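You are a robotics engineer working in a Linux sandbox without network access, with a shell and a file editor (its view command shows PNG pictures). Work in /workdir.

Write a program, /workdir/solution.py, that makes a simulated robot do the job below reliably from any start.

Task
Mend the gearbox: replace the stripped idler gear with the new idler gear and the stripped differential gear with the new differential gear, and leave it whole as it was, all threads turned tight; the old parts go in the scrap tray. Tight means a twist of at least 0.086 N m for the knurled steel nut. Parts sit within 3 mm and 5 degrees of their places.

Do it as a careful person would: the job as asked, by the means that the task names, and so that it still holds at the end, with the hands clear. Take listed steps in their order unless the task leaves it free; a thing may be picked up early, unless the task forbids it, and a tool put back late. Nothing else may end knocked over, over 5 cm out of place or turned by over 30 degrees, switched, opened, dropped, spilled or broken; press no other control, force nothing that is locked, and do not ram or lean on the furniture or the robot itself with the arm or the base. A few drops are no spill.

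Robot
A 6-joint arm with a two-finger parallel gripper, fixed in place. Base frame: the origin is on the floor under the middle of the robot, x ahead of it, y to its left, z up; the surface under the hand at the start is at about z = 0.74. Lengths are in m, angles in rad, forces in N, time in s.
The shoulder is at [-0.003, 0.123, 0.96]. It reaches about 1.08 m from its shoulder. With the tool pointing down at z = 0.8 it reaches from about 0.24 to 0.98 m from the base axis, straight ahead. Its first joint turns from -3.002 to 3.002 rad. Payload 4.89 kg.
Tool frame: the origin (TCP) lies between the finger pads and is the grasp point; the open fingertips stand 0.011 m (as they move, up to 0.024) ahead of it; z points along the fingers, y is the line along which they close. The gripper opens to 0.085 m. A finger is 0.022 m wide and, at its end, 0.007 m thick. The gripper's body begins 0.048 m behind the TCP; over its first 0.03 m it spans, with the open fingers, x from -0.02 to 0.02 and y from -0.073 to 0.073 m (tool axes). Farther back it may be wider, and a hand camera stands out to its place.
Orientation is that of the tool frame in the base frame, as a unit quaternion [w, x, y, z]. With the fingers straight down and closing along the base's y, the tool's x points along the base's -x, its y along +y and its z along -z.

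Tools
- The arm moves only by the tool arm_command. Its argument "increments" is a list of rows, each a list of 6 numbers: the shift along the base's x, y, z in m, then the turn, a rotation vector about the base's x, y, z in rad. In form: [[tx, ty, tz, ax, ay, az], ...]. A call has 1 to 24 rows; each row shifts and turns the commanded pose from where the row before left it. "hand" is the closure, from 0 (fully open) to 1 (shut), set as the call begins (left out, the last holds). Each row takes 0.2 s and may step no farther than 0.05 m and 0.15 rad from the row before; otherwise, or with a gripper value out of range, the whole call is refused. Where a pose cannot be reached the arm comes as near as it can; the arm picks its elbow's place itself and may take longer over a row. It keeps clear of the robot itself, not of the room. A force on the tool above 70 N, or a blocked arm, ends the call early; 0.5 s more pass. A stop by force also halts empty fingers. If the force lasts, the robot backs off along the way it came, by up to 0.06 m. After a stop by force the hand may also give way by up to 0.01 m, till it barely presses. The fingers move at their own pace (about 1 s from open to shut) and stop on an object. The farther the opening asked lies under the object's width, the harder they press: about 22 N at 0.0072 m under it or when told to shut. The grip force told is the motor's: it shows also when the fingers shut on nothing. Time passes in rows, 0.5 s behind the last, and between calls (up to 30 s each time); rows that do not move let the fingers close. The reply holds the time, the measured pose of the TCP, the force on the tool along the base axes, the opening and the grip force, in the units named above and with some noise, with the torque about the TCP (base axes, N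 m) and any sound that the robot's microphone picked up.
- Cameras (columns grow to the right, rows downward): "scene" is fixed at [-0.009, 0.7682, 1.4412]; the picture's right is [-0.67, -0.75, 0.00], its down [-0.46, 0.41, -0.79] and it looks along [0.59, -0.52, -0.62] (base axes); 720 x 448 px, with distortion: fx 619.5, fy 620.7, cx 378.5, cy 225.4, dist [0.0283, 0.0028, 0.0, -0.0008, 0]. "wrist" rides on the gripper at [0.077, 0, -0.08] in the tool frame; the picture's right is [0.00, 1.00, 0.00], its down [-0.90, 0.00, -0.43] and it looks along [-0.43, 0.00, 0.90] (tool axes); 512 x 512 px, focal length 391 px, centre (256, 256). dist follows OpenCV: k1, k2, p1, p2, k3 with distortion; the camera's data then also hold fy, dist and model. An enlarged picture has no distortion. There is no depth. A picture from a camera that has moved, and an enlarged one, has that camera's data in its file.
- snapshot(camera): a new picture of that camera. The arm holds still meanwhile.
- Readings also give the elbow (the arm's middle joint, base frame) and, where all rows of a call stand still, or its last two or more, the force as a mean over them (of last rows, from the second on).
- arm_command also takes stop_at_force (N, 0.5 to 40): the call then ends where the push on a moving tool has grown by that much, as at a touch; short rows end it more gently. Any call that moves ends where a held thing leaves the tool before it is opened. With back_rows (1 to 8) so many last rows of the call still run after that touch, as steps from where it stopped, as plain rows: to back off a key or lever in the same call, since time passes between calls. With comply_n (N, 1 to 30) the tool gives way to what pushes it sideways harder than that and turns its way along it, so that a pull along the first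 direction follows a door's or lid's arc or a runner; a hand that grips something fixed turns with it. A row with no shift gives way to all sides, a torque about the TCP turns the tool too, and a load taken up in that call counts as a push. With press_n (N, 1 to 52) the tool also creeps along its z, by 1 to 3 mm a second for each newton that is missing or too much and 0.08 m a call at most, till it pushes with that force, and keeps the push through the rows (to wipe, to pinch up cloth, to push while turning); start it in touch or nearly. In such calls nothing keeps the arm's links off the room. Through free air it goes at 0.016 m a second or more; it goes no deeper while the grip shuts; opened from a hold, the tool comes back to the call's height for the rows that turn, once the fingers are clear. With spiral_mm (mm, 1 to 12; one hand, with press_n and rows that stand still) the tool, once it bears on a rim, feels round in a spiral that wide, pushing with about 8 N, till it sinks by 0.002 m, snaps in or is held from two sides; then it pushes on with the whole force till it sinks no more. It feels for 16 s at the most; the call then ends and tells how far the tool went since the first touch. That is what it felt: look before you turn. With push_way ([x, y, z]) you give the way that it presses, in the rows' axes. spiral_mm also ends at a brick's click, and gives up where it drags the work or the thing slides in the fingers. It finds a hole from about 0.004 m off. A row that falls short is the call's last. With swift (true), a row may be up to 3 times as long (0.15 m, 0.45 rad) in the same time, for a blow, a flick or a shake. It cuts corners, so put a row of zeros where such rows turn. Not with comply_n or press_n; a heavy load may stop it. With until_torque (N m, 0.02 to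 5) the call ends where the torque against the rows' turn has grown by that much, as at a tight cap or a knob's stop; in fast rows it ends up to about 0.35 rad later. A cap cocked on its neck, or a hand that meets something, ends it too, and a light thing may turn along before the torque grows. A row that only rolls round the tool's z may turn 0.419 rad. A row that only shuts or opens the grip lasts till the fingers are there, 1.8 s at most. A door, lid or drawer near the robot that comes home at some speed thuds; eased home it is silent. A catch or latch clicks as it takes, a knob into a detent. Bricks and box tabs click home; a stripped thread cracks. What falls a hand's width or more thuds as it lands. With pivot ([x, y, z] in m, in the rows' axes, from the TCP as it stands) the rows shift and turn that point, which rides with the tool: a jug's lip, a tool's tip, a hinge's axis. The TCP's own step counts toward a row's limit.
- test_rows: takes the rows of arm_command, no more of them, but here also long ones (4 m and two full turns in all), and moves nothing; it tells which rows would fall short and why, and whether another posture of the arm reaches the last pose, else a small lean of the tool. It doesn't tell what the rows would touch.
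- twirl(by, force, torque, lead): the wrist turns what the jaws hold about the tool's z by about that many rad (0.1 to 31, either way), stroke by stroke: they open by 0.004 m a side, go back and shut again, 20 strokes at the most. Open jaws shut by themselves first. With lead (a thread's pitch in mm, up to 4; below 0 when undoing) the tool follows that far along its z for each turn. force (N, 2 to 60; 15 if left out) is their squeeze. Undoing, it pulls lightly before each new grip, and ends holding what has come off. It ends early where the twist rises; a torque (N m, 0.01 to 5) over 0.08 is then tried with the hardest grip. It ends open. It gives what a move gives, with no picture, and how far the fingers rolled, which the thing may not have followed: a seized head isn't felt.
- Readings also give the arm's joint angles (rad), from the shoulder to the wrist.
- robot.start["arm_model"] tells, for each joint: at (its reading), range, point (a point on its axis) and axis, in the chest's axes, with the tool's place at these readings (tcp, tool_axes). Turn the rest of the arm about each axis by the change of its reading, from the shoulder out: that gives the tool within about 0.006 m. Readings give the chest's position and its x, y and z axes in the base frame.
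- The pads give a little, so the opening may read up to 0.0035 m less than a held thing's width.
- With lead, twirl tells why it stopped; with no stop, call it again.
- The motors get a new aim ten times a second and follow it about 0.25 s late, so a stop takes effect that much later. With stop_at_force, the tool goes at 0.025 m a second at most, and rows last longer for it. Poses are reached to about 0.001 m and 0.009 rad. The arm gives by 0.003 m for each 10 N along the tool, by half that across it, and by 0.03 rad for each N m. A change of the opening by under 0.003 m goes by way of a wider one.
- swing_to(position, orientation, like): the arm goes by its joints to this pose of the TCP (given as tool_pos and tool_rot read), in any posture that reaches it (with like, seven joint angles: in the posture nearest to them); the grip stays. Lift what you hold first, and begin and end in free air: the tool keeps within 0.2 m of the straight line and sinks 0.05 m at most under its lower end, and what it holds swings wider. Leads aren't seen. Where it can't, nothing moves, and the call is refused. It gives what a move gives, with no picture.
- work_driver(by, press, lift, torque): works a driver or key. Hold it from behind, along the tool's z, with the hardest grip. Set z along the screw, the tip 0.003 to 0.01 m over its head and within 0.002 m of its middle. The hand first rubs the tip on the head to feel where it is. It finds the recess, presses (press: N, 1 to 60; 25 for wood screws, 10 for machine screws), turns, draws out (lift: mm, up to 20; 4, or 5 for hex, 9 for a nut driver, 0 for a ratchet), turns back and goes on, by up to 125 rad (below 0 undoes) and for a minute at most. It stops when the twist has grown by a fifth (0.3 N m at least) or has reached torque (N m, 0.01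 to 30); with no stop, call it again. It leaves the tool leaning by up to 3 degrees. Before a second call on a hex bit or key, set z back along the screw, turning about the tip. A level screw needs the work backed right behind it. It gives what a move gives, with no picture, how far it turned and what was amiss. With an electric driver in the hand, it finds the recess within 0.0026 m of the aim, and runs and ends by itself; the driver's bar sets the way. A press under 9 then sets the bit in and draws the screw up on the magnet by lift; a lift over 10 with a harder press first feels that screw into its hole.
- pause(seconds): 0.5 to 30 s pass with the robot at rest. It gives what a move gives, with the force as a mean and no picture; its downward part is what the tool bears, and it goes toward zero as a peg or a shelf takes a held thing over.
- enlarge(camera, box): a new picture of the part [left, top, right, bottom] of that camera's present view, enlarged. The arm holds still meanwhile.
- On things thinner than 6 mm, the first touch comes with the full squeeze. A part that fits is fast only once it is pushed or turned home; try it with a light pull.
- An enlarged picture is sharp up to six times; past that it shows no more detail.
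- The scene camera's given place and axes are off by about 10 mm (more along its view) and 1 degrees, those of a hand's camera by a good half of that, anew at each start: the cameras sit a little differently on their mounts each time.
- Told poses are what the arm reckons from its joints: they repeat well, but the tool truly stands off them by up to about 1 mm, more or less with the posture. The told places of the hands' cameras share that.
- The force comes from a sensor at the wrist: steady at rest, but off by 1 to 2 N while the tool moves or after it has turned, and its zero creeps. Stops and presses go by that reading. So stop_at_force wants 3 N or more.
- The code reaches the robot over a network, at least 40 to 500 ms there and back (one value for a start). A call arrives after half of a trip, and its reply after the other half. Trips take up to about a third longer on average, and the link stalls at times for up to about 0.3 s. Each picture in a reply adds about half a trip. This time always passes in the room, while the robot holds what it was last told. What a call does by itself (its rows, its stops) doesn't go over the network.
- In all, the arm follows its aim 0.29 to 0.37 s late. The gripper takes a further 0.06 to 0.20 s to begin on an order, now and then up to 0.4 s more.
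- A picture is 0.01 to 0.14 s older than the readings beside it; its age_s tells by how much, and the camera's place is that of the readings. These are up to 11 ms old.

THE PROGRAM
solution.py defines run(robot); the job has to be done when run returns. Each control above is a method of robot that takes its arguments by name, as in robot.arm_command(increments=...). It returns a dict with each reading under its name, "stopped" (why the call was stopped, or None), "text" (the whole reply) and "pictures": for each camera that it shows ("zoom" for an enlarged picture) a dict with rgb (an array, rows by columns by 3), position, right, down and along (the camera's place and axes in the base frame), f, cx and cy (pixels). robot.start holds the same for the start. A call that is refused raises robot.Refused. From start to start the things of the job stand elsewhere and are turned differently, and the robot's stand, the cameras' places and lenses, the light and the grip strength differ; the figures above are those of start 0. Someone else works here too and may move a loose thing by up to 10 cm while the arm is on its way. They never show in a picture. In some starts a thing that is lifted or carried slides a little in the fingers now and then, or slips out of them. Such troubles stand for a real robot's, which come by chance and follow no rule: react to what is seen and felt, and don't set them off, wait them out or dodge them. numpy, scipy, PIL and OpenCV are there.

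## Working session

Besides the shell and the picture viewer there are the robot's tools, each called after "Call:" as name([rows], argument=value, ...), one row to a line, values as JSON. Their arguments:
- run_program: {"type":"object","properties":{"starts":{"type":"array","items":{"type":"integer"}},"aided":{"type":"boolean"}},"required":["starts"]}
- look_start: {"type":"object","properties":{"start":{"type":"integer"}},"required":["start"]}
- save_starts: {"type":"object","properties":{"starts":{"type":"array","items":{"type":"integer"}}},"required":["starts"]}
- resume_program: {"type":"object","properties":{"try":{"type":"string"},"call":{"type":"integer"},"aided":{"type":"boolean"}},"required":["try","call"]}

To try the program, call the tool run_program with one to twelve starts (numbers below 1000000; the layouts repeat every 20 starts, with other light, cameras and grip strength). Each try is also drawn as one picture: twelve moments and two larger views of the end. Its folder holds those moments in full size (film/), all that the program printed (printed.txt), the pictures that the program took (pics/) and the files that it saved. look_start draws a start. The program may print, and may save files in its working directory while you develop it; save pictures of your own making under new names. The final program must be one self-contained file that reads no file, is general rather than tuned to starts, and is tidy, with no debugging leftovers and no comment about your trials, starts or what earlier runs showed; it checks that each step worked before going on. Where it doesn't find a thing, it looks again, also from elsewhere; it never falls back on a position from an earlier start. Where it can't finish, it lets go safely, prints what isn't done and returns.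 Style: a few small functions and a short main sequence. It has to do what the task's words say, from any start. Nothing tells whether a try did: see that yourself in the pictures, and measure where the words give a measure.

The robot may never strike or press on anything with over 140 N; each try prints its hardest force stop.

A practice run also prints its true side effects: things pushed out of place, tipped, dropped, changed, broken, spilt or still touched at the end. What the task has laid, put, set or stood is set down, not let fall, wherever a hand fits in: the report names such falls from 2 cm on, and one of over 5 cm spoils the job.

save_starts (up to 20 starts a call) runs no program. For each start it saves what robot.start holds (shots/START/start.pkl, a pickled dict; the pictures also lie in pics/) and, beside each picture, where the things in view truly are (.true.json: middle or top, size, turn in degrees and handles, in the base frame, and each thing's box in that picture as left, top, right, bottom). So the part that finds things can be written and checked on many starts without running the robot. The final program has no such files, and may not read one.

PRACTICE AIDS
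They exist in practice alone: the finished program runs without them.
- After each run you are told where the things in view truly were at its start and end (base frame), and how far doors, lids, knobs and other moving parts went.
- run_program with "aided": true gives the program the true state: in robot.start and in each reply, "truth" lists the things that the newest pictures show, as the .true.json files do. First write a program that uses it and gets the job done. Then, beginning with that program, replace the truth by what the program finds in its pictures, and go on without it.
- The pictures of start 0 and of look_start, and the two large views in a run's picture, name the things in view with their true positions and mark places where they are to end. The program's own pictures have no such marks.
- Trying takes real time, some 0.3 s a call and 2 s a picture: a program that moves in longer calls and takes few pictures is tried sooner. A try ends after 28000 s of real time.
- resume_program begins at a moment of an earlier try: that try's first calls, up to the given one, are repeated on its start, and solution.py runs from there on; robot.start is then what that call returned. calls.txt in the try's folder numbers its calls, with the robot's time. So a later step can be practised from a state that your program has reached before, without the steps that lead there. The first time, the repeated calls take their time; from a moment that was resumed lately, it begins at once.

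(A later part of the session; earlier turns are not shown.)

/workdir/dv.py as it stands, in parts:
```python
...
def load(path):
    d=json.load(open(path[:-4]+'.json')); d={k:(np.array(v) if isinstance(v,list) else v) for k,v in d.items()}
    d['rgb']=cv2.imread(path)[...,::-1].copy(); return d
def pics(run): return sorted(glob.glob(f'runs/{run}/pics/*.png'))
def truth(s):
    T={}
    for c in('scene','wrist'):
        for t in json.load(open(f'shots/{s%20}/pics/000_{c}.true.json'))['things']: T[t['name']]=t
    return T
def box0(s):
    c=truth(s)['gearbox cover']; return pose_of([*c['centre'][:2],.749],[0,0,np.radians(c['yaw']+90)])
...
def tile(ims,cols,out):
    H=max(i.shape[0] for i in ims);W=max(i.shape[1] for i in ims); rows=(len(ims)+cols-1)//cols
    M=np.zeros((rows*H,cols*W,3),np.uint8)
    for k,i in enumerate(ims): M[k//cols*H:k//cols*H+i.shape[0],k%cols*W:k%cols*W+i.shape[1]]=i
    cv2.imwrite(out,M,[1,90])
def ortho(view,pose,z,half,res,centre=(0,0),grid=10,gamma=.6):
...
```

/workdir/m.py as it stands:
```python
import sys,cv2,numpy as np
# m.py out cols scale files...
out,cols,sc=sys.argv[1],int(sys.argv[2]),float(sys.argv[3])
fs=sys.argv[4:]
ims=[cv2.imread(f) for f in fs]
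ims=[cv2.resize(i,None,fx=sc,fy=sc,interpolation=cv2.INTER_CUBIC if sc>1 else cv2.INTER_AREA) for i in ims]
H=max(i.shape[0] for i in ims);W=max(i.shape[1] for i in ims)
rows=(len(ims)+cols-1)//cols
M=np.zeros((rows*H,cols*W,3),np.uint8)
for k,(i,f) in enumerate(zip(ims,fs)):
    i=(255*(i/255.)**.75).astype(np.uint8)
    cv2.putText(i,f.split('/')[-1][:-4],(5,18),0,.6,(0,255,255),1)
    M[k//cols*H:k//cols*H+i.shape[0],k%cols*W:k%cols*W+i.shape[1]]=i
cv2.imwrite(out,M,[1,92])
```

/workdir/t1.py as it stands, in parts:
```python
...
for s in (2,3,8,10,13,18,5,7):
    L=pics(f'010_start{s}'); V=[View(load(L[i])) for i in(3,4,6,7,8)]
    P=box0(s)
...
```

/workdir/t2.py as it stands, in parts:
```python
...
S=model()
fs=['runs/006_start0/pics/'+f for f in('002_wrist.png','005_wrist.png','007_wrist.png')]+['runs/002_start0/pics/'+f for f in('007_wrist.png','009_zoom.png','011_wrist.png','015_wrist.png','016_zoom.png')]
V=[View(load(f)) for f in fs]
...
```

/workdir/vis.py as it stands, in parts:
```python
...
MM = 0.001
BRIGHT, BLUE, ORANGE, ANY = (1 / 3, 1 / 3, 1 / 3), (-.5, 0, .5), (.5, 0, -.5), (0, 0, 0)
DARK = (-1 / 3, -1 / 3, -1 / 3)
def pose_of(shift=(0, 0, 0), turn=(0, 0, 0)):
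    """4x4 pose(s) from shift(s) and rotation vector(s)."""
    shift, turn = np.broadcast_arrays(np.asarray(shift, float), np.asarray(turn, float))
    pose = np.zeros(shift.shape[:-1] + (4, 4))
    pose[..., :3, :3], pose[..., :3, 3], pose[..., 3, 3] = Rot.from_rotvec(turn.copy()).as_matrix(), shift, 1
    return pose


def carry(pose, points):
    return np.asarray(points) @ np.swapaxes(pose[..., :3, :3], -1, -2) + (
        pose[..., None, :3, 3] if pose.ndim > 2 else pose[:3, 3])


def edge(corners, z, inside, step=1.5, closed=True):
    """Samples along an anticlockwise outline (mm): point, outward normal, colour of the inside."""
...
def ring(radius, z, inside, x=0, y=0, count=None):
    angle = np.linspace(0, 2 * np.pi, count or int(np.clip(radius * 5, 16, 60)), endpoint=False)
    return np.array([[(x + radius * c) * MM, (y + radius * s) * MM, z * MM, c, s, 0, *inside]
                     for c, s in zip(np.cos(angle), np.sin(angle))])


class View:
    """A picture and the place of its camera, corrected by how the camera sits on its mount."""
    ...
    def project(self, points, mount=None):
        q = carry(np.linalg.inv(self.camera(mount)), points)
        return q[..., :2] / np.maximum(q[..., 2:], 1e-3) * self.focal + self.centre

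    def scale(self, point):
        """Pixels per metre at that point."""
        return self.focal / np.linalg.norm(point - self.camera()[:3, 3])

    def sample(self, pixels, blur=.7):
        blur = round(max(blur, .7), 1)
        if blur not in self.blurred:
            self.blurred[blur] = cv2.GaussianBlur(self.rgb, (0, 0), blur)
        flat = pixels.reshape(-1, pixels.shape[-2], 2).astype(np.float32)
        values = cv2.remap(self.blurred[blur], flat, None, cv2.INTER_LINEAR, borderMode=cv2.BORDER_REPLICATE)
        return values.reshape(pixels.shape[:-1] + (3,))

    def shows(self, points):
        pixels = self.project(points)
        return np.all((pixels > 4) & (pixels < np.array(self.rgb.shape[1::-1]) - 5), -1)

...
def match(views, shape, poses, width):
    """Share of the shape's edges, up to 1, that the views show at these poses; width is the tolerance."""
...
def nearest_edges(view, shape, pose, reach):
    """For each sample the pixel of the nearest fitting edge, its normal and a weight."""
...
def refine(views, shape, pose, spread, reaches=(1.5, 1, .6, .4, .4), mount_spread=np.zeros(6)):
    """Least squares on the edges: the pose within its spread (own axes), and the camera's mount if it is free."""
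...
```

View /workdir/v/a.jpg

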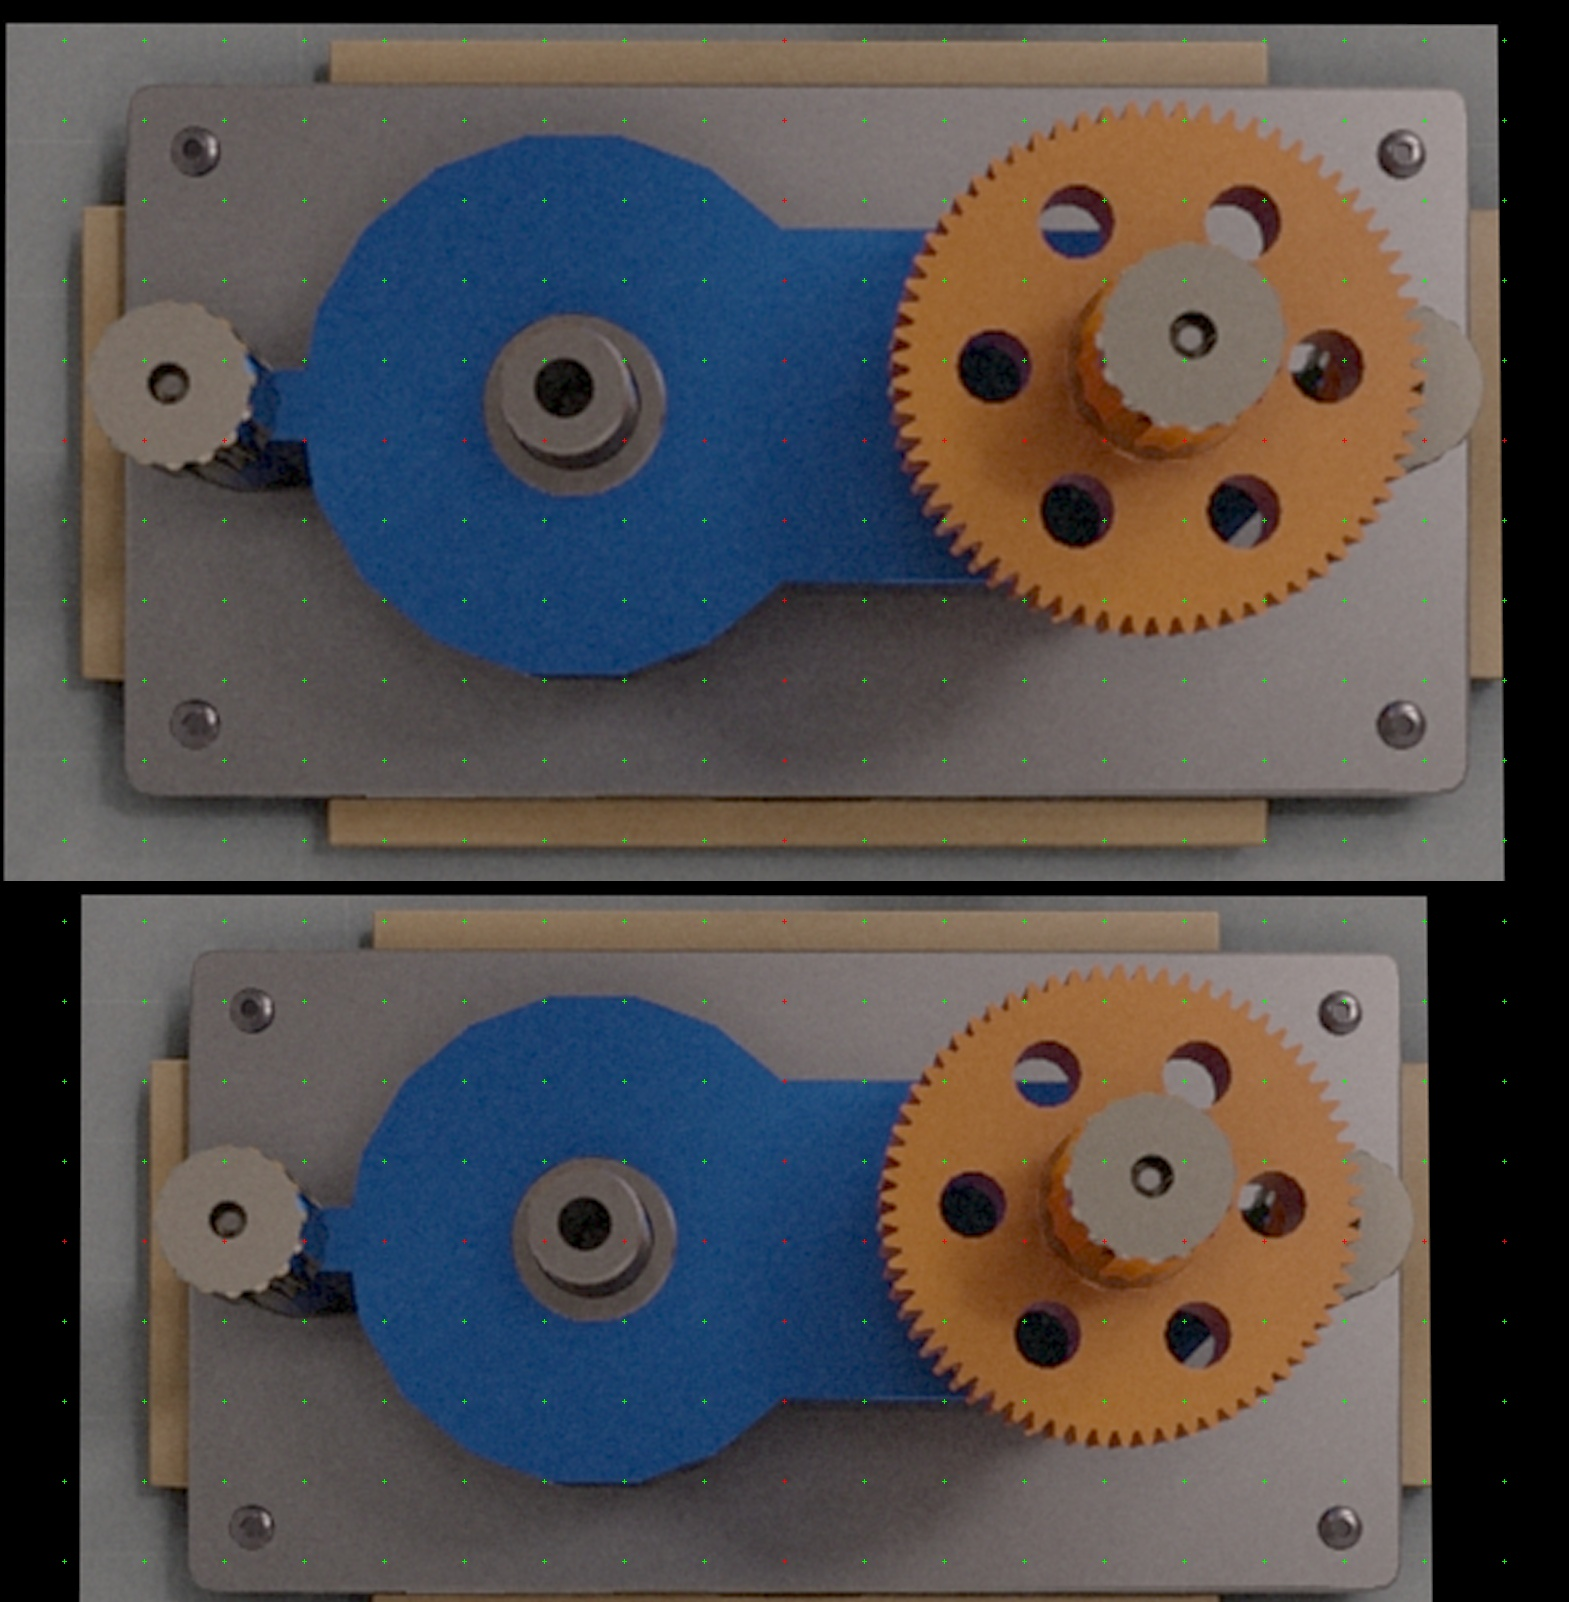

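```bash
cd /workdir && cat >> vis.py <<'EOF'


def search(views, shape, pose, width, **ranges):
    """The best match on a grid round a pose; ranges gives (extent, step) for x, y, z, rx, ry, rz in its own axes."""
    axes = [ranges.get(name, (0, 1)) for name in ("x", "y", "z", "rx", "ry", "rz")]
    grid = np.stack(np.meshgrid(*[np.arange(-round(a / b), round(a / b) + 1) * b for a, b in axes]), -1).reshape(-1, 6)
    poses = pose @ pose_of(grid[:, :3], grid[:, 3:] * (1, 1, 0)) @ pose_of(turn=grid[:, 3:] * (0, 0, 1))
    scores = np.concatenate([match(views, shape, part, width)
                             for part in np.array_split(poses, 1 + len(poses) * len(shape) // 150000)])
    return poses[scores.argmax()], float(scores.max())
EOF
cat > t3.py <<'EOF'
from dv import *
from scipy.optimize import least_squares
D=dict(hr=16.,hole=4.,spz=56.,su=38.,nr=8.8,nz=44.,nu=66.,nb=2.4,cu=-24.,R=31.,ring=10.2,ringz=32.,bore=3.2,hubz=42.,hub=7.,
 pu=2.,pl=85.,pw=45.,pz=6.,scu=76.5,scv=36.5,scr=3.,scz=6.5,stz=5.,stv=51.,stu=91.)
N=list(D); x0=np.array([D[k] for k in N])
def model(x):
    d=dict(zip(N,x)); g=d.get
    s=[ring(g('hole'),g('spz'),DARK,g('hr')*np.sin(a),g('su')+g('hr')*np.cos(a),16) for a in np.arange(6)*np.pi/3]
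    s+=[ring(g('nr'),68,ANY,0,g('su'),40),ring(g('nb'),68,DARK,0,g('su'),16)]
    for k in(-1,1): s+=[ring(g('nr'),g('nz'),ANY,0,k*g('nu'),40),ring(g('nb'),g('nz'),DARK,0,k*g('nu'),16)]
    s+=[ring(g('bore'),g('hubz'),DARK,0,g('cu'),16),ring(g('hub'),g('hubz'),ANY,0,g('cu'),24),ring(g('ring'),g('ringz'),ORANGE,0,g('cu'),32)]
    a=np.radians(np.arange(40,321,20)); c=np.c_[-g('R')*np.sin(a),g('cu')+g('R')*np.cos(a)]
    c=np.vstack([[c[0,0],10.],c,[c[-1,0],10.]])
    s+=[edge(c,32,BLUE,step=3.1,closed=False)]
    l,w,u=g('pl'),g('pw'),g('pu')
    for c in([(w,u-80),(w,u+80)],[(40,u+l),(-40,u+l)],[(-w,u+80),(-w,u-80)],[(-40,u-l),(40,u-l)]): s+=[edge(c,g('pz'),ANY,4,False)]
    l,w=g('stu'),g('stv')
    for c in([(w,u-56),(w,u+56)],[(28,u+l),(-28,u+l)],[(-w,u+56),(-w,u-56)],[(-28,u-l),(28,u-l)]): s+=[edge(c,g('stz'),ORANGE,4,False)]
    s+=[ring(g('scr'),g('scz'),DARK,i*g('scv'),u+j*g('scu'),16) for i in(-1,1) for j in(-1,1)]
    return np.vstack(s)
if __name__=='__main__':
  S=model(x0); sets=[]
  for s in (0,2,3,8,10,13,18,5,7):
    if s: L=pics(f'010_start{s}'); fs=[L[i] for i in(3,4,6,7,8)]
    else: fs=['runs/006_start0/pics/'+f for f in('002_wrist.png','005_wrist.png','007_wrist.png')]+['runs/002_start0/pics/'+f for f in('007_wrist.png','009_zoom.png','011_wrist.png','015_wrist.png','016_zoom.png')]
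    V=[View(load(f)) for f in fs]; P=box0(s); px=[]
    for v in V:
        Q,_=search([v],S[::2],P,.002,x=(.016,.002),y=(.016,.002))
        Q,q=refine([v],S,Q,[.005]*3+[.01]*3,(3,2,1.5,1,.6)); px.append((v.project(carry(Q,S[:,:3])),v.shows(carry(Q,S[:,:3]))))
    def f(c): return np.concatenate([((v.project(carry(P@pose_of([c[6],c[7],0],[0,0,c[8]]),S[:,:3]),c[:6])-p)[o]).ravel()*.1 for v,(p,o) in zip(V,px)]+[c[:6]/([.005]*3+[.01]*3)])
    c=least_squares(f,np.zeros(9),x_scale=.001).x
    for v in V: v.mount=c[:6]
    P,q=refine(V,S,P@pose_of([c[6],c[7],0],[0,0,c[8]]),[.003,.003,0,0,0,.02],(1.5,1,.6,.6),[.005]*3+[.01]*3)
    print(s,round(q,2),V[0].mount,np.array([match([v],S,P,.0003) for v in V]).round(2)); sets.append([s,V,P])
  x=x0.copy()
  for it,reach in enumerate((1.5,1,1,.6,.6,.6,.5,.5)):
    S=model(x); rows=[];res=[]
    for k,(s,V,P) in enumerate(sets):
        E=[nearest_edges(v,S,P,reach*MM) for v in V]
        def f(S,c): return np.concatenate([((v.project(carry(P@pose_of([c[6],c[7],0],[0,0,c[8]]),S[:,:3]),v.mount+c[:6])-e[0])*e[1]).sum(-1)/v.scale(P[:3,3])*1000 for v,e in zip(V,E)])
        b=f(S,np.zeros(9)); J=np.zeros((len(b),len(x)+9*len(sets)))
        for i in range(len(x)): J[:,i]=(f(model(x+1e-3*np.eye(len(x))[i]),np.zeros(9))-b)/1e-3
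        for i in range(9): J[:,len(x)+9*k+i]=(f(S,1e-6*np.eye(9)[i])-b)/1e-3
        w=np.sqrt(np.concatenate([e[2] for e in E])/(1+(b/(reach/2.5))**2)**2)
        rows.append(J*w[:,None]); res.append(b*w)
    J=np.vstack(rows); r=np.concatenate(res)
    d=-np.linalg.solve(J.T@J+.01*np.eye(J.shape[1]),J.T@r); x=x+d[:len(x)]
    for k,st in enumerate(sets):
        c=d[len(x)+9*k:][:9]*1e-3; st[2]=st[2]@pose_of([c[6],c[7],0],[0,0,c[8]]); m=st[1][0].mount+c[:6]
        for v in st[1]: v.mount=m
  print({k:round(float(v),2) for k,v in zip(N,x)})
  for s,V,P in sets: print(s,V[0].mount,(np.linalg.inv(box0(s))@P)[:2,3],np.array([match([v],model(x),P,.0003) for v in V]).round(2))
  pickle.dump({s:(V[0].mount,P) for s,V,P in sets},open('cal.pkl','wb'))
EOF
time python3 t3.py
```

```text
0 0.37 [-0.0038 -0.0009 -0.0076 -0.0035 -0.0063  0.0101] [0.45 0.42 0.41 0.4  0.34 0.05 0.47 0.41]
2 0.47 [-0.0026  0.0021 -0.0042  0.0057  0.0077 -0.0038] [0.6  0.45 0.46 0.43 0.4 ]
3 0.46 [-0.0047 -0.0003  0.0012 -0.001  -0.006   0.0103] [0.59 0.46 0.44 0.43 0.39]
8 0.47 [ 0.0063  0.0029  0.0017  0.0121  0.0053 -0.007 ] [0.58 0.45 0.47 0.42 0.41]
10 0.41 [ 0.0005  0.003   0.0098  0.0146 -0.0042 -0.0014] [0.58 0.44 0.34 0.36 0.31]
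13 0.45 [-0.0072 -0.0003  0.0017  0.0079 -0.0025  0.0023] [0.58 0.43 0.48 0.4  0.37]
18 0.46 [-0.0016  0.0013 -0.0025  0.0037  0.0012 -0.008 ] [0.59 0.45 0.44 0.42 0.4 ]
5 0.45 [-0.0021 -0.004   0.0037 -0.0014  0.0004 -0.0029] [0.56 0.43 0.45 0.42 0.4 ]
7 0.46 [ 0.0032 -0.0005 -0.0051 -0.0015  0.0007 -0.0017] [0.59 0.44 0.43 0.43 0.41]
{'hr': 16.89, 'hole': 3.51, 'spz': 54.26, 'su': 37.95, 'nr': 8.86, 'nz': 44.04, 'nu': 65.91, 'nb': 2.18, 'cu': -23.96, 'R': 31.1, 'ring': 10.43, 'ringz': 32.24, 'bore': 2.77, 'hubz': 41.9, 'hub': 7.17, 'pu': 2.02, 'pl': 84.8, 'pw': 44.75, 'pz': 6.99, 'scu': 75.98, 'scv': 36.07, 'scr': 3.11, 'scz': 8.09, 'stz': 4.63, 'stv': 51.59, 'stu': 91.56}
0 [-0.0033 -0.002  -0.0088 -0.0085 -0.0081  0.0038] [ 0.0002 -0.001 ] [0.53 0.52 0.52 0.54 0.48 0.2  0.55 0.53]
2 [-0.0028  0.0019 -0.0041  0.0045  0.0085 -0.0044] [-0.0009 -0.0008] [0.63 0.54 0.55 0.54 0.5 ]
3 [-0.0048 -0.0005  0.0013 -0.0025 -0.0051  0.0094] [-0.0002 -0.0001] [0.61 0.54 0.53 0.53 0.49]
8 [ 0.0062  0.0026  0.0018  0.0107  0.0058 -0.0072] [0.0001 0.001 ] [0.61 0.53 0.54 0.52 0.52]
10 [-0.0002  0.0015  0.0109  0.0102 -0.0015 -0.0018] [-0.0005 -0.0006] [0.63 0.55 0.55 0.52 0.51]
13 [-0.0073 -0.0005  0.0018  0.0067 -0.0022  0.0019] [0.0003 0.0003] [0.62 0.53 0.55 0.5  0.49]
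18 [-0.0013  0.0008 -0.0031  0.0014 -0.0004 -0.0084] [ 0.0004 -0.0001] [0.6  0.52 0.52 0.53 0.49]
5 [-0.0021 -0.0044  0.0038 -0.004   0.0006 -0.0031] [0.0001 0.0006] [0.57 0.49 0.51 0.5  0.49]
7 [ 0.0032 -0.0011 -0.005  -0.0039  0.0006 -0.0023] [ 0.0004 -0.0005] [0.62 0.53 0.52 0.52 0.51]
real	0m20.071s
user	0m20.702s
sys	0m1.647s
```

```bash
cd /workdir && cat > t4.py <<'EOF'
from dv import *
cal=pickle.load(open('cal.pkl','rb')); m,P=cal[0]
def rect(w,l,u,z,col,cut=(5,5)):
    return np.vstack([edge(c,z,col,4,False) for c in([(w,u-l+cut[0]),(w,u+l-cut[0])],[(w-cut[1],u+l),(cut[1]-w,u+l)],[(-w,u+l-cut[0]),(-w,u-l+cut[0])],[(cut[1]-w,u-l),(w-cut[1],u-l)])])
PL=np.vstack([rect(44.8,84.8,2,7,ANY)]+[ring(3.1,8,DARK,i*36,2+j*76,16) for i in(-1,1) for j in(-1,1)])
R='runs/006_start0/pics/'
if __name__=='__main__':
  ims=[]
  for a,b,z in(('245_wrist','246_zoom',14),('245_wrist','246_zoom',28),('203_wrist','204_zoom',28)):
    V=[View(load(R+f+'.png'),m) for f in(a,b)]
    Q,q=search(V,PL,P,.001,x=(.004,.001),y=(.004,.001)); Q,q=refine(V,PL,Q,[.003,.003,0,0,0,.02]); print(q,(np.linalg.inv(P)@Q)[:3,3])
    ims.append(ortho(V[1],Q,z,(34,82),.1))
  cv2.imwrite('v/a.jpg',np.vstack(ims))
EOF
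python3 t4.py
```

```text
0.5651486033559002 [-0.0011  0.0015  0.    ]
0.5651486033559002 [-0.0011  0.0015  0.    ]
0.5786717885643609 [-0.001   0.0016  0.    ]
```

View /workdir/v/a.jpg

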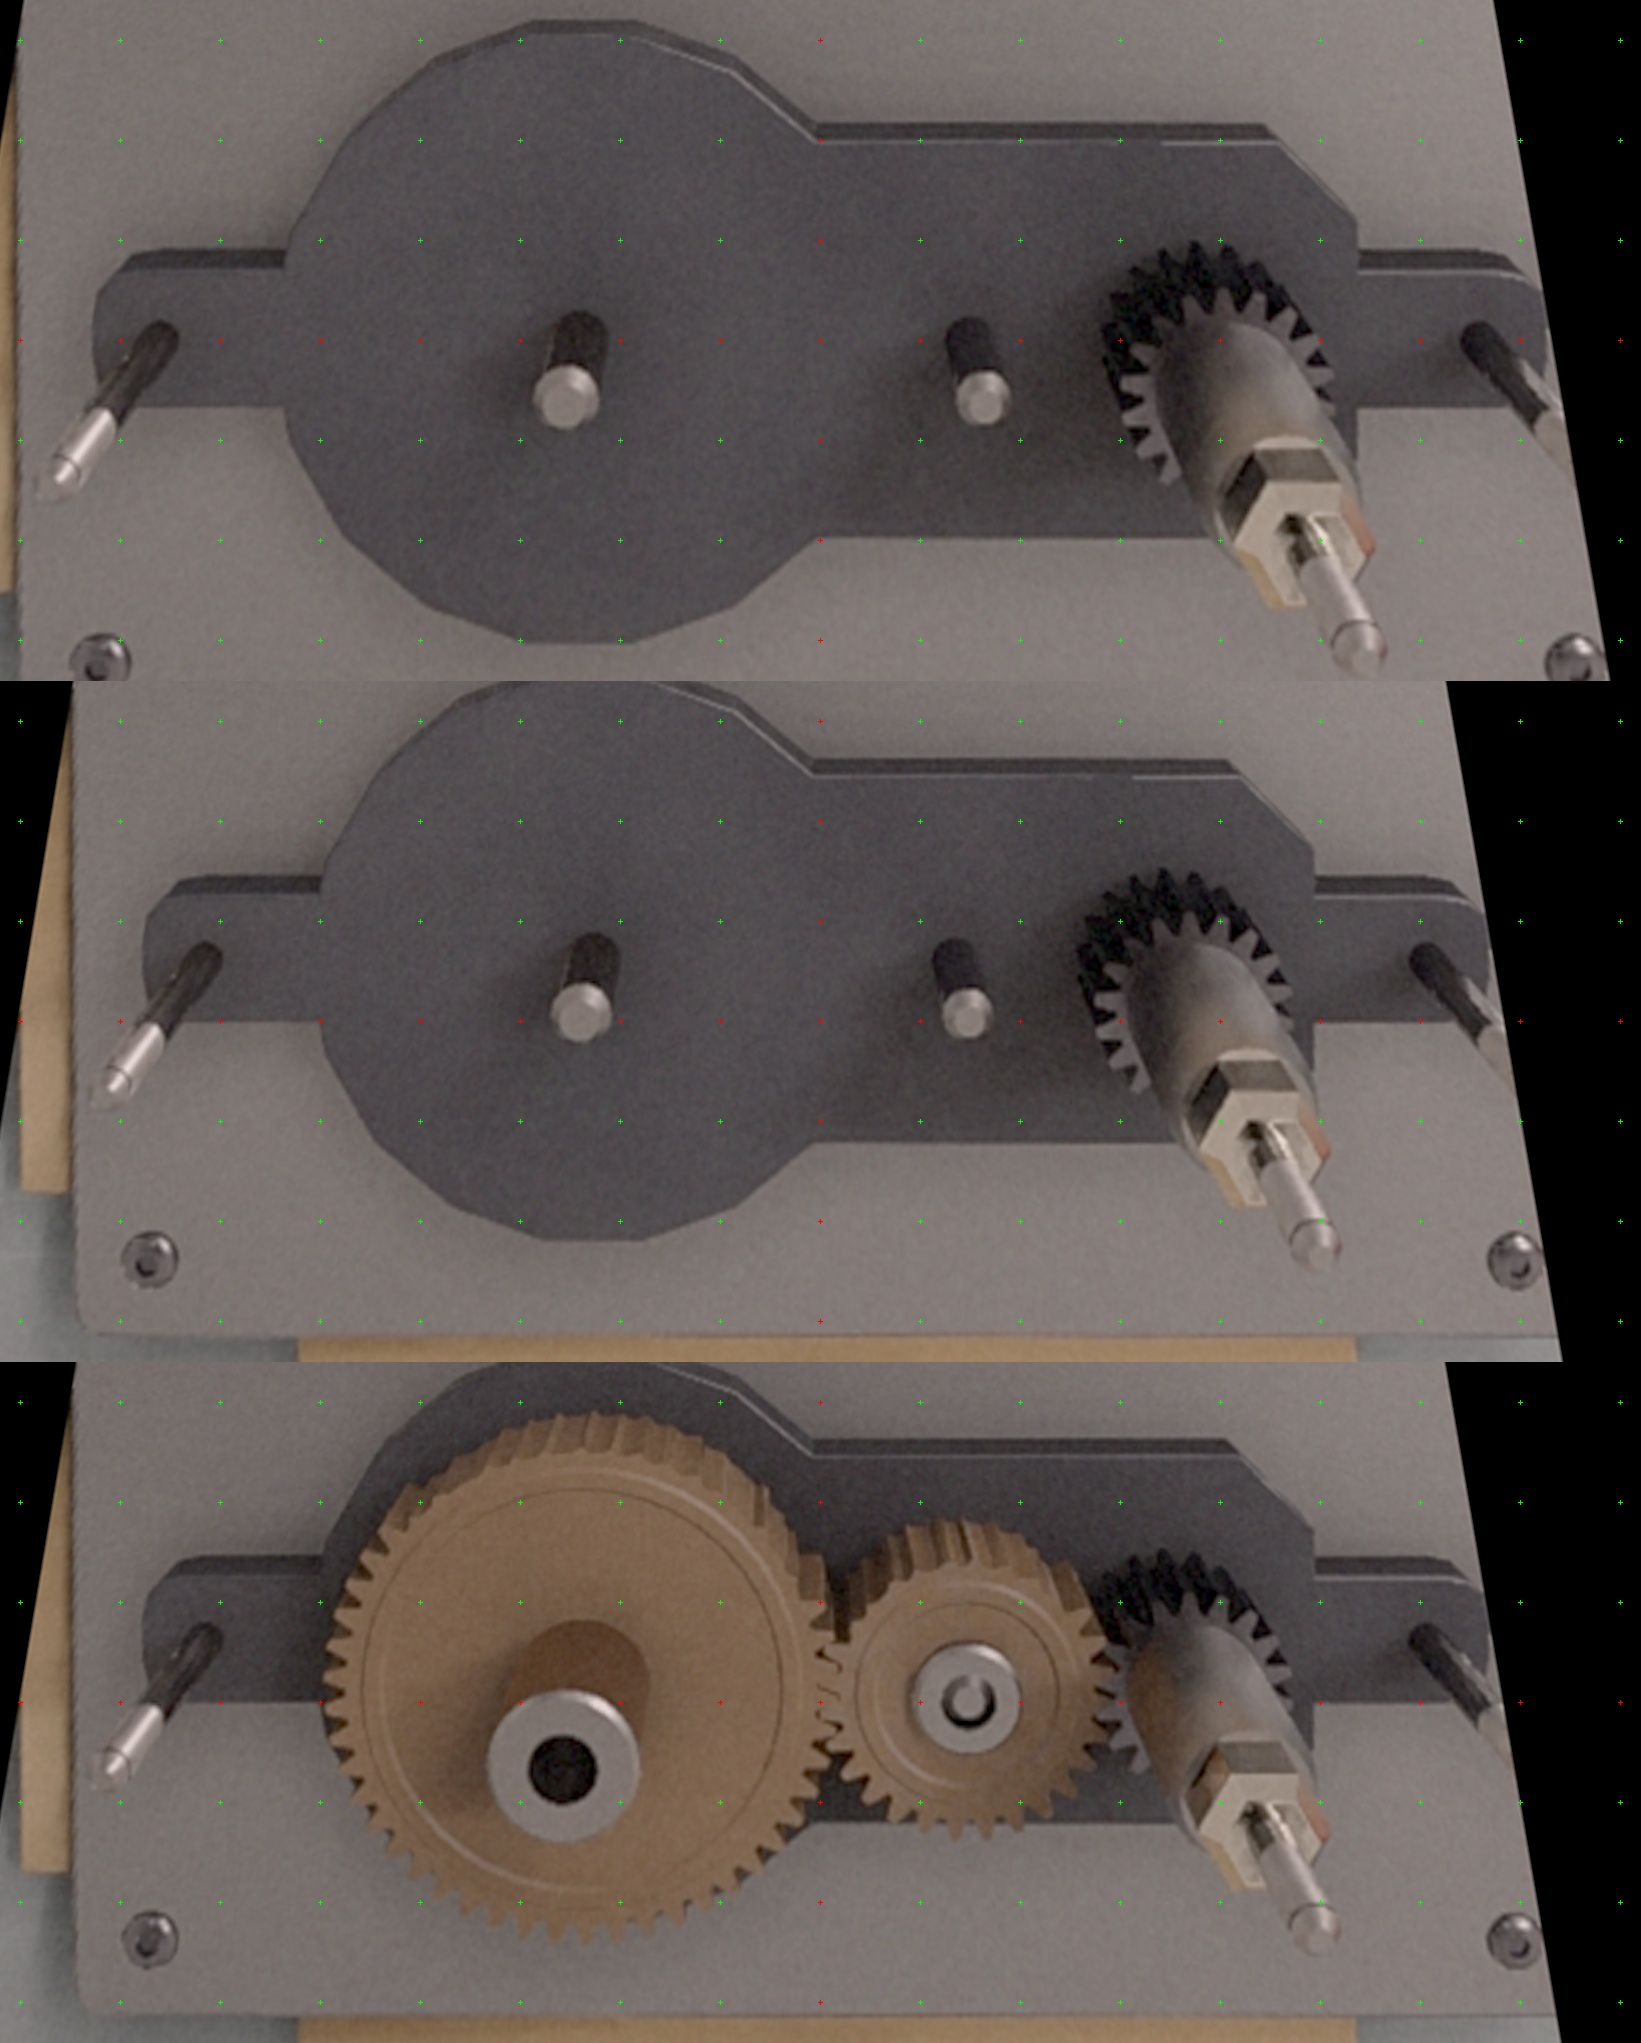

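```bash
cd /workdir && cat > t5.py <<'EOF'
from dv import *
cal=pickle.load(open('cal.pkl','rb'))
ims=[]
def polar(v,Q,r,z):
    a=np.linspace(0,2*np.pi,720,endpoint=False)
    return v.sample(v.project(carry(Q,np.c_[r*np.cos(a),r*np.sin(a),0*a+z]*MM))[None])[0].mean(-1)
for s in(13,7):
  m,P=cal[s]; L=pics(f'010_start{s}'); T=truth(s)
  for n,idx,S,h,zf in(('idler gear',(11,12),np.vstack([ring(5,14,ANY),ring(2.6,14,DARK)]),14,12),('differential gear',(14,15),np.vstack([ring(7.1,28,ANY),ring(2.9,28,DARK)]),28,12)):
    V=[View(load(L[i]),m) for i in idx]
    c={(13,14):[.209,-.722],(13,28):[.048,-.627],(7,14):[.147,-.669],(7,28):[.048,-.558]}[s,h]
    Q=pose_of([*c,.749]); Q,q=search(V,S,Q,.0006,x=(.003,.0005),y=(.003,.0005)); Q,q=refine(V,S,Q,[.002,.002,.002,0,0,0]); print(n,q,Q[:3,3])
    F=np.abs(np.fft.rfft(polar(V[0],Q,12.5 if h==14 else 23.5,zf))); print(F[10:].argsort()[::-1][:3]+10)
    if s==13: ims.append(ortho(V[0],Q,zf,(27,27),.075,grid=5)); 
m,P=cal[0]
v=View(load('runs/002_start0/pics/016_zoom.png'),m); Q=P@pose_of([0,.038,0]); F=np.abs(np.fft.rfft(polar(v,Q,25.6,54.2))); print(F[10:].argsort()[::-1][:3]+10)
F=np.abs(np.fft.rfft(polar(v,Q,8.8,68))); print(F[10:].argsort()[::-1][:3]+10)
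ims.append(ortho(v,Q,54.2,(27,27),.075,grid=5))
tile(ims,3,'v/a.jpg')
EOF
python3 t5.py; P=runs/006_start0/pics; Q=runs/008_start0/pics; python3 m.py v/b.jpg 4 .9 $P/043_zoom.png $P/059_zoom.png $P/192_wrist.png $P/194_zoom.png $P/201_wrist.png $P/220_zoom.png $P/234_zoom.png $P/243_wrist.png $Q/266_zoom.png $Q/283_zoom.png $Q/317_zoom.png $Q/422_zoom.png
```

```text
idler gear 0.6226225262721428 [ 0.209  -0.7223  0.7497]
[27 28 29]
differential gear 0.5007284070975642 [ 0.0479 -0.6272  0.7484]
[52 50 49]
idler gear 0.6400892810595681 [ 0.1464 -0.6691  0.7496]
[27 28 55]
differential gear 0.592308195305884 [ 0.0479 -0.5577  0.7489]
[49 50 48]
[66 65 64]
[15 16 17]
```

View /workdir/v/a.jpg

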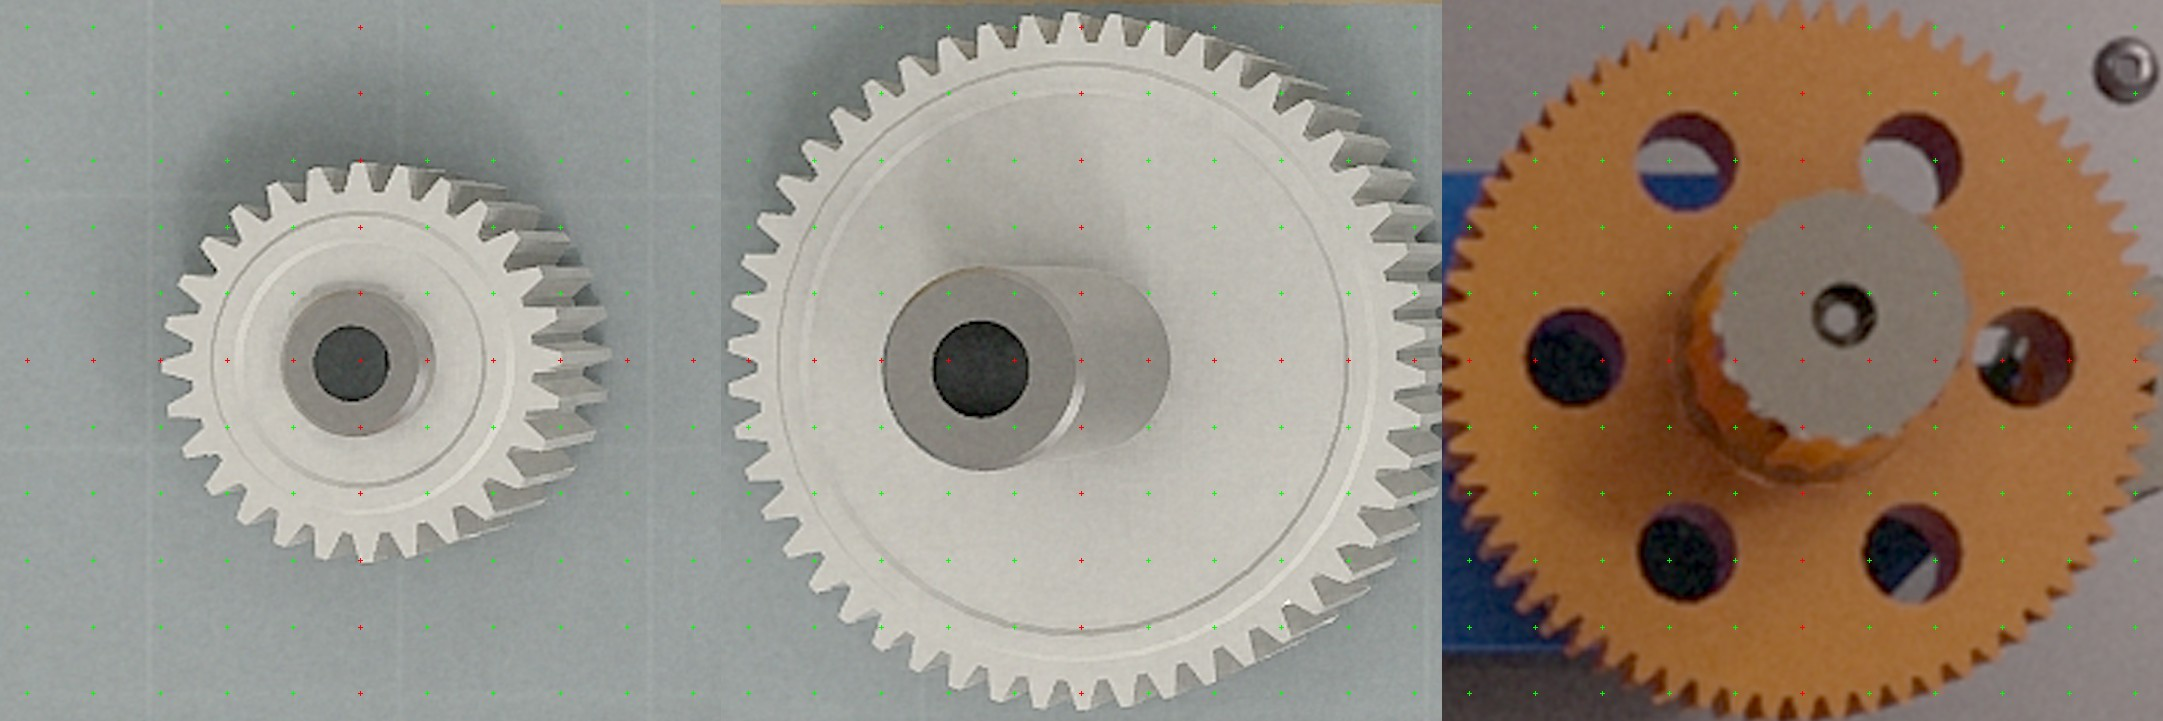

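View /workdir/v/b.jpg

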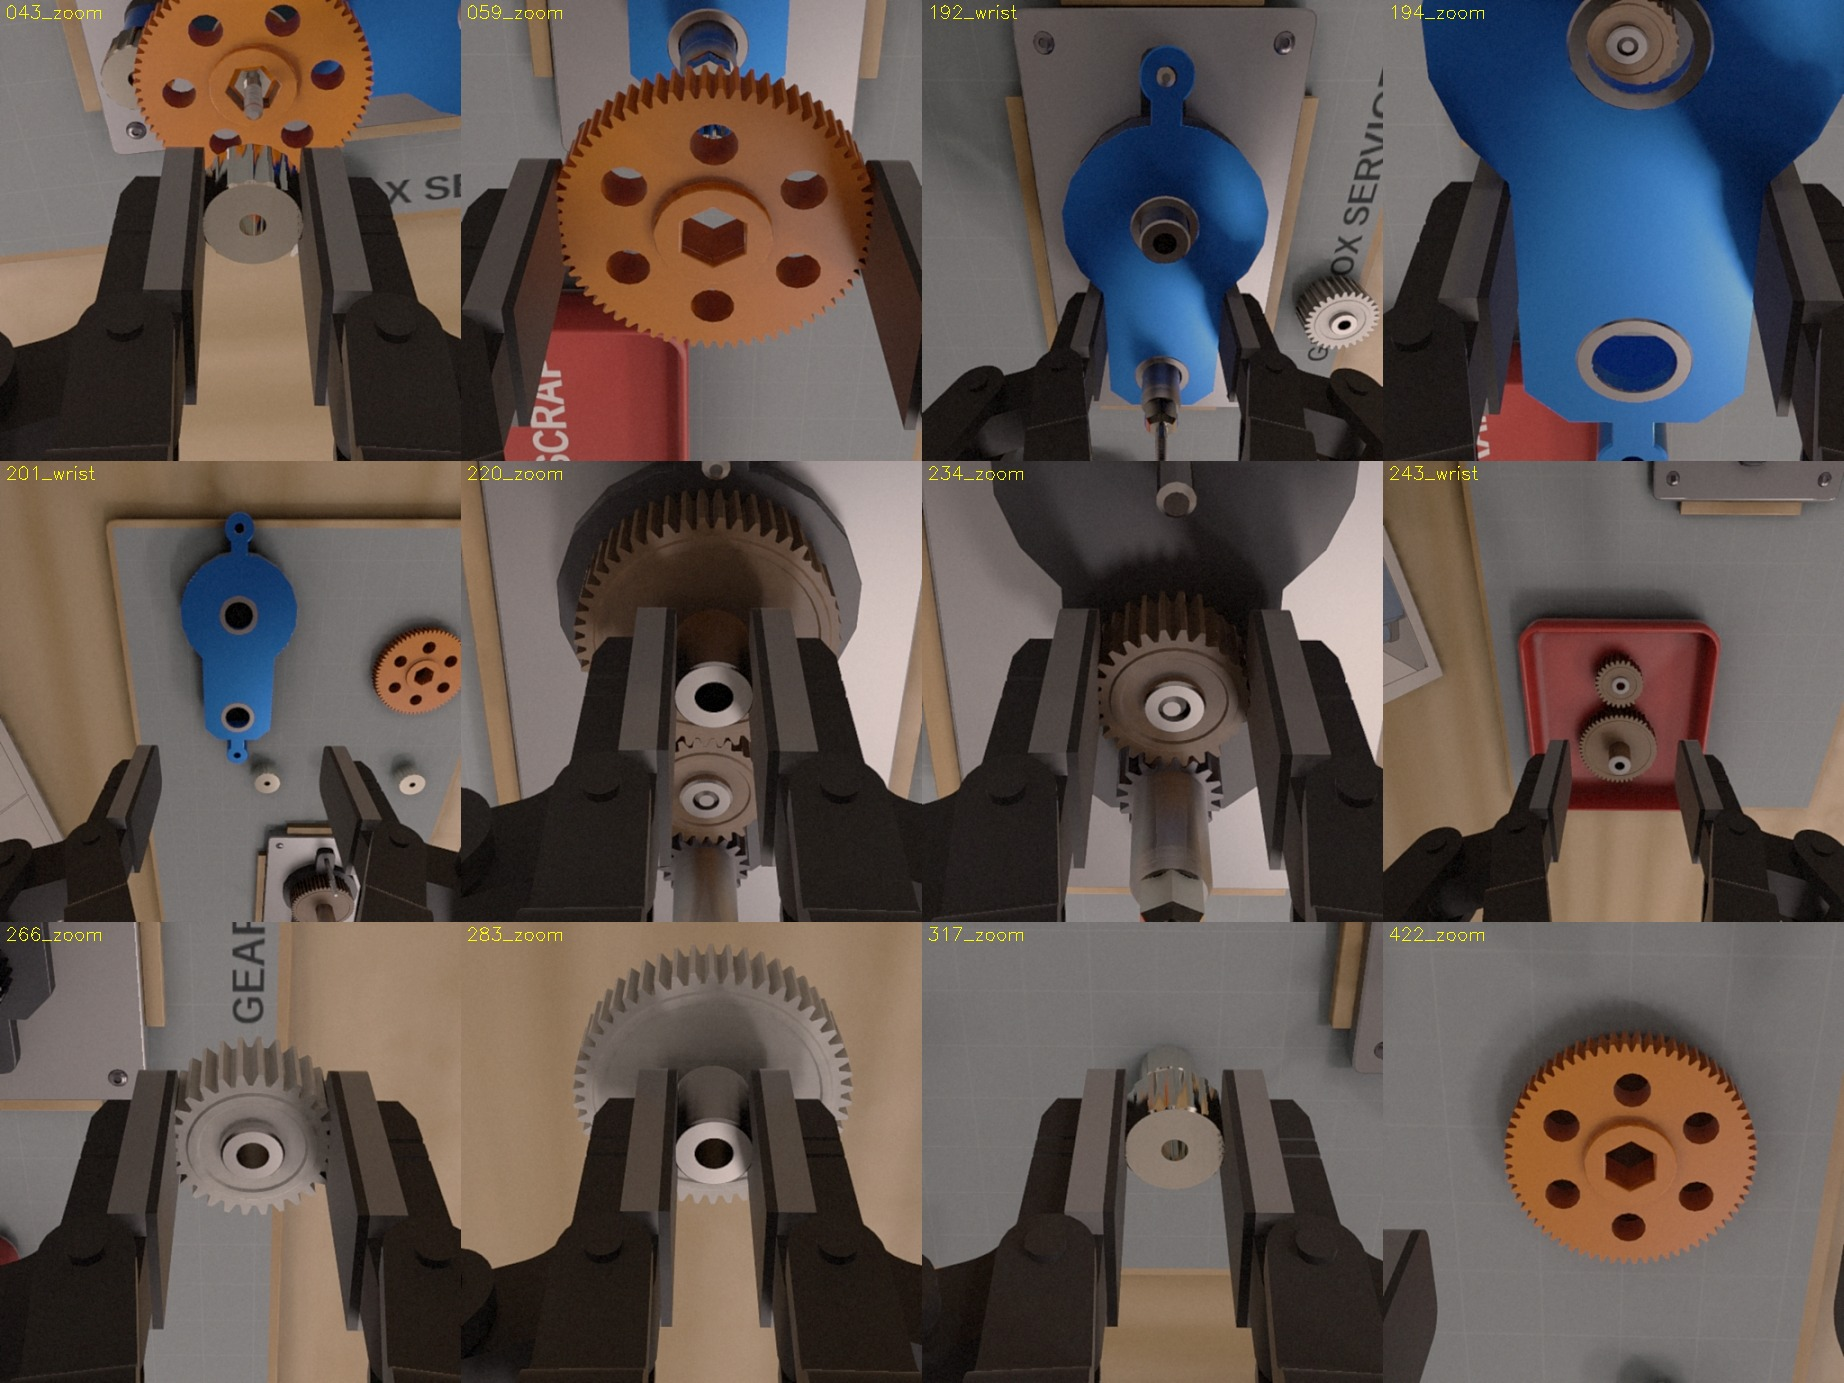

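```bash
cd /workdir && cat > t6.py <<'EOF'
from dv import *
cal=pickle.load(open('cal.pkl','rb')); m,P=cal[0]
a=np.radians(np.arange(40,321,20)); c=np.c_[-31*np.sin(a),-24+31*np.cos(a)]
c=np.vstack([[-12,54],[-20,46],c,[20,46],[12,54]])
S=np.vstack([edge(c,18,BLUE,3,False),ring(10.4,18,ORANGE,0,-24)])
v=View(load('runs/006_start0/pics/201_wrist.png'),m)
b=v.rgb[...,2]-v.rgb[...,0]
Q=P@pose_of([.06,-.23,0]); Q,q=search([v],S,Q,.003,x=(.06,.003),y=(.06,.003)); Q,q=refine([v],S,Q,[.003,.003,0,0,0,.1],(3,2,1,.6)); print(q,Q[:3,3])
ims=[ortho(v,Q,18,(34,80),.1,grid=5)]
v=View(load('runs/006_start0/pics/194_zoom.png'),m); print(v.told[:3,3])
t=v.told@np.linalg.inv(pose_of()) 
Q=P@pose_of([0,0,.014]); Q[2,3]=v.told[2,3]-.08-.789+.763;Q[:2,3]=v.told[:2,3]+[0,.077-.014]; Q,q=search([v],S,Q,.001,x=(.004,.001),y=(.006,.001)); Q,q=refine([v],S,Q,[.003,.003,.002,.02,.02,.1],(2,1,.6)); print(q,Q[:3,3])
ims+=[ortho(v,Q,18,(34,80),.1,grid=5)]
v=View(load('runs/008_start0/pics/422_zoom.png'),m)
S=np.vstack([ring(3.5,8.2,DARK,17*np.sin(a),17*np.cos(a),16) for a in np.arange(6)*np.pi/3])
Q=pose_of([v.told[0,3],v.told[1,3]+.077,.749]);Q,q=search([v],S,Q,.001,x=(.01,.001),y=(.01,.001)); Q,q=refine([v],S,Q,[.003,.003,0,0,0,.1],(2,1,.6)); print(q,Q[:3,3])
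a=ortho(v,Q,10,(30,30),.1,grid=5); b=ortho(v,Q,8.2,(30,30),.1,grid=5)
ims+=[np.hstack([a,b])]
tile(ims,1,'v/a.jpg')
EOF
python3 t6.py
```

```text
0.7741816413229434 [0.6127 0.0859 0.749 ]
[0.5421 0.2563 0.9451]
0.7782492500356066 [0.5426 0.3208 0.8382]
0.81667199569387 [0.5028 0.0993 0.749 ]
```

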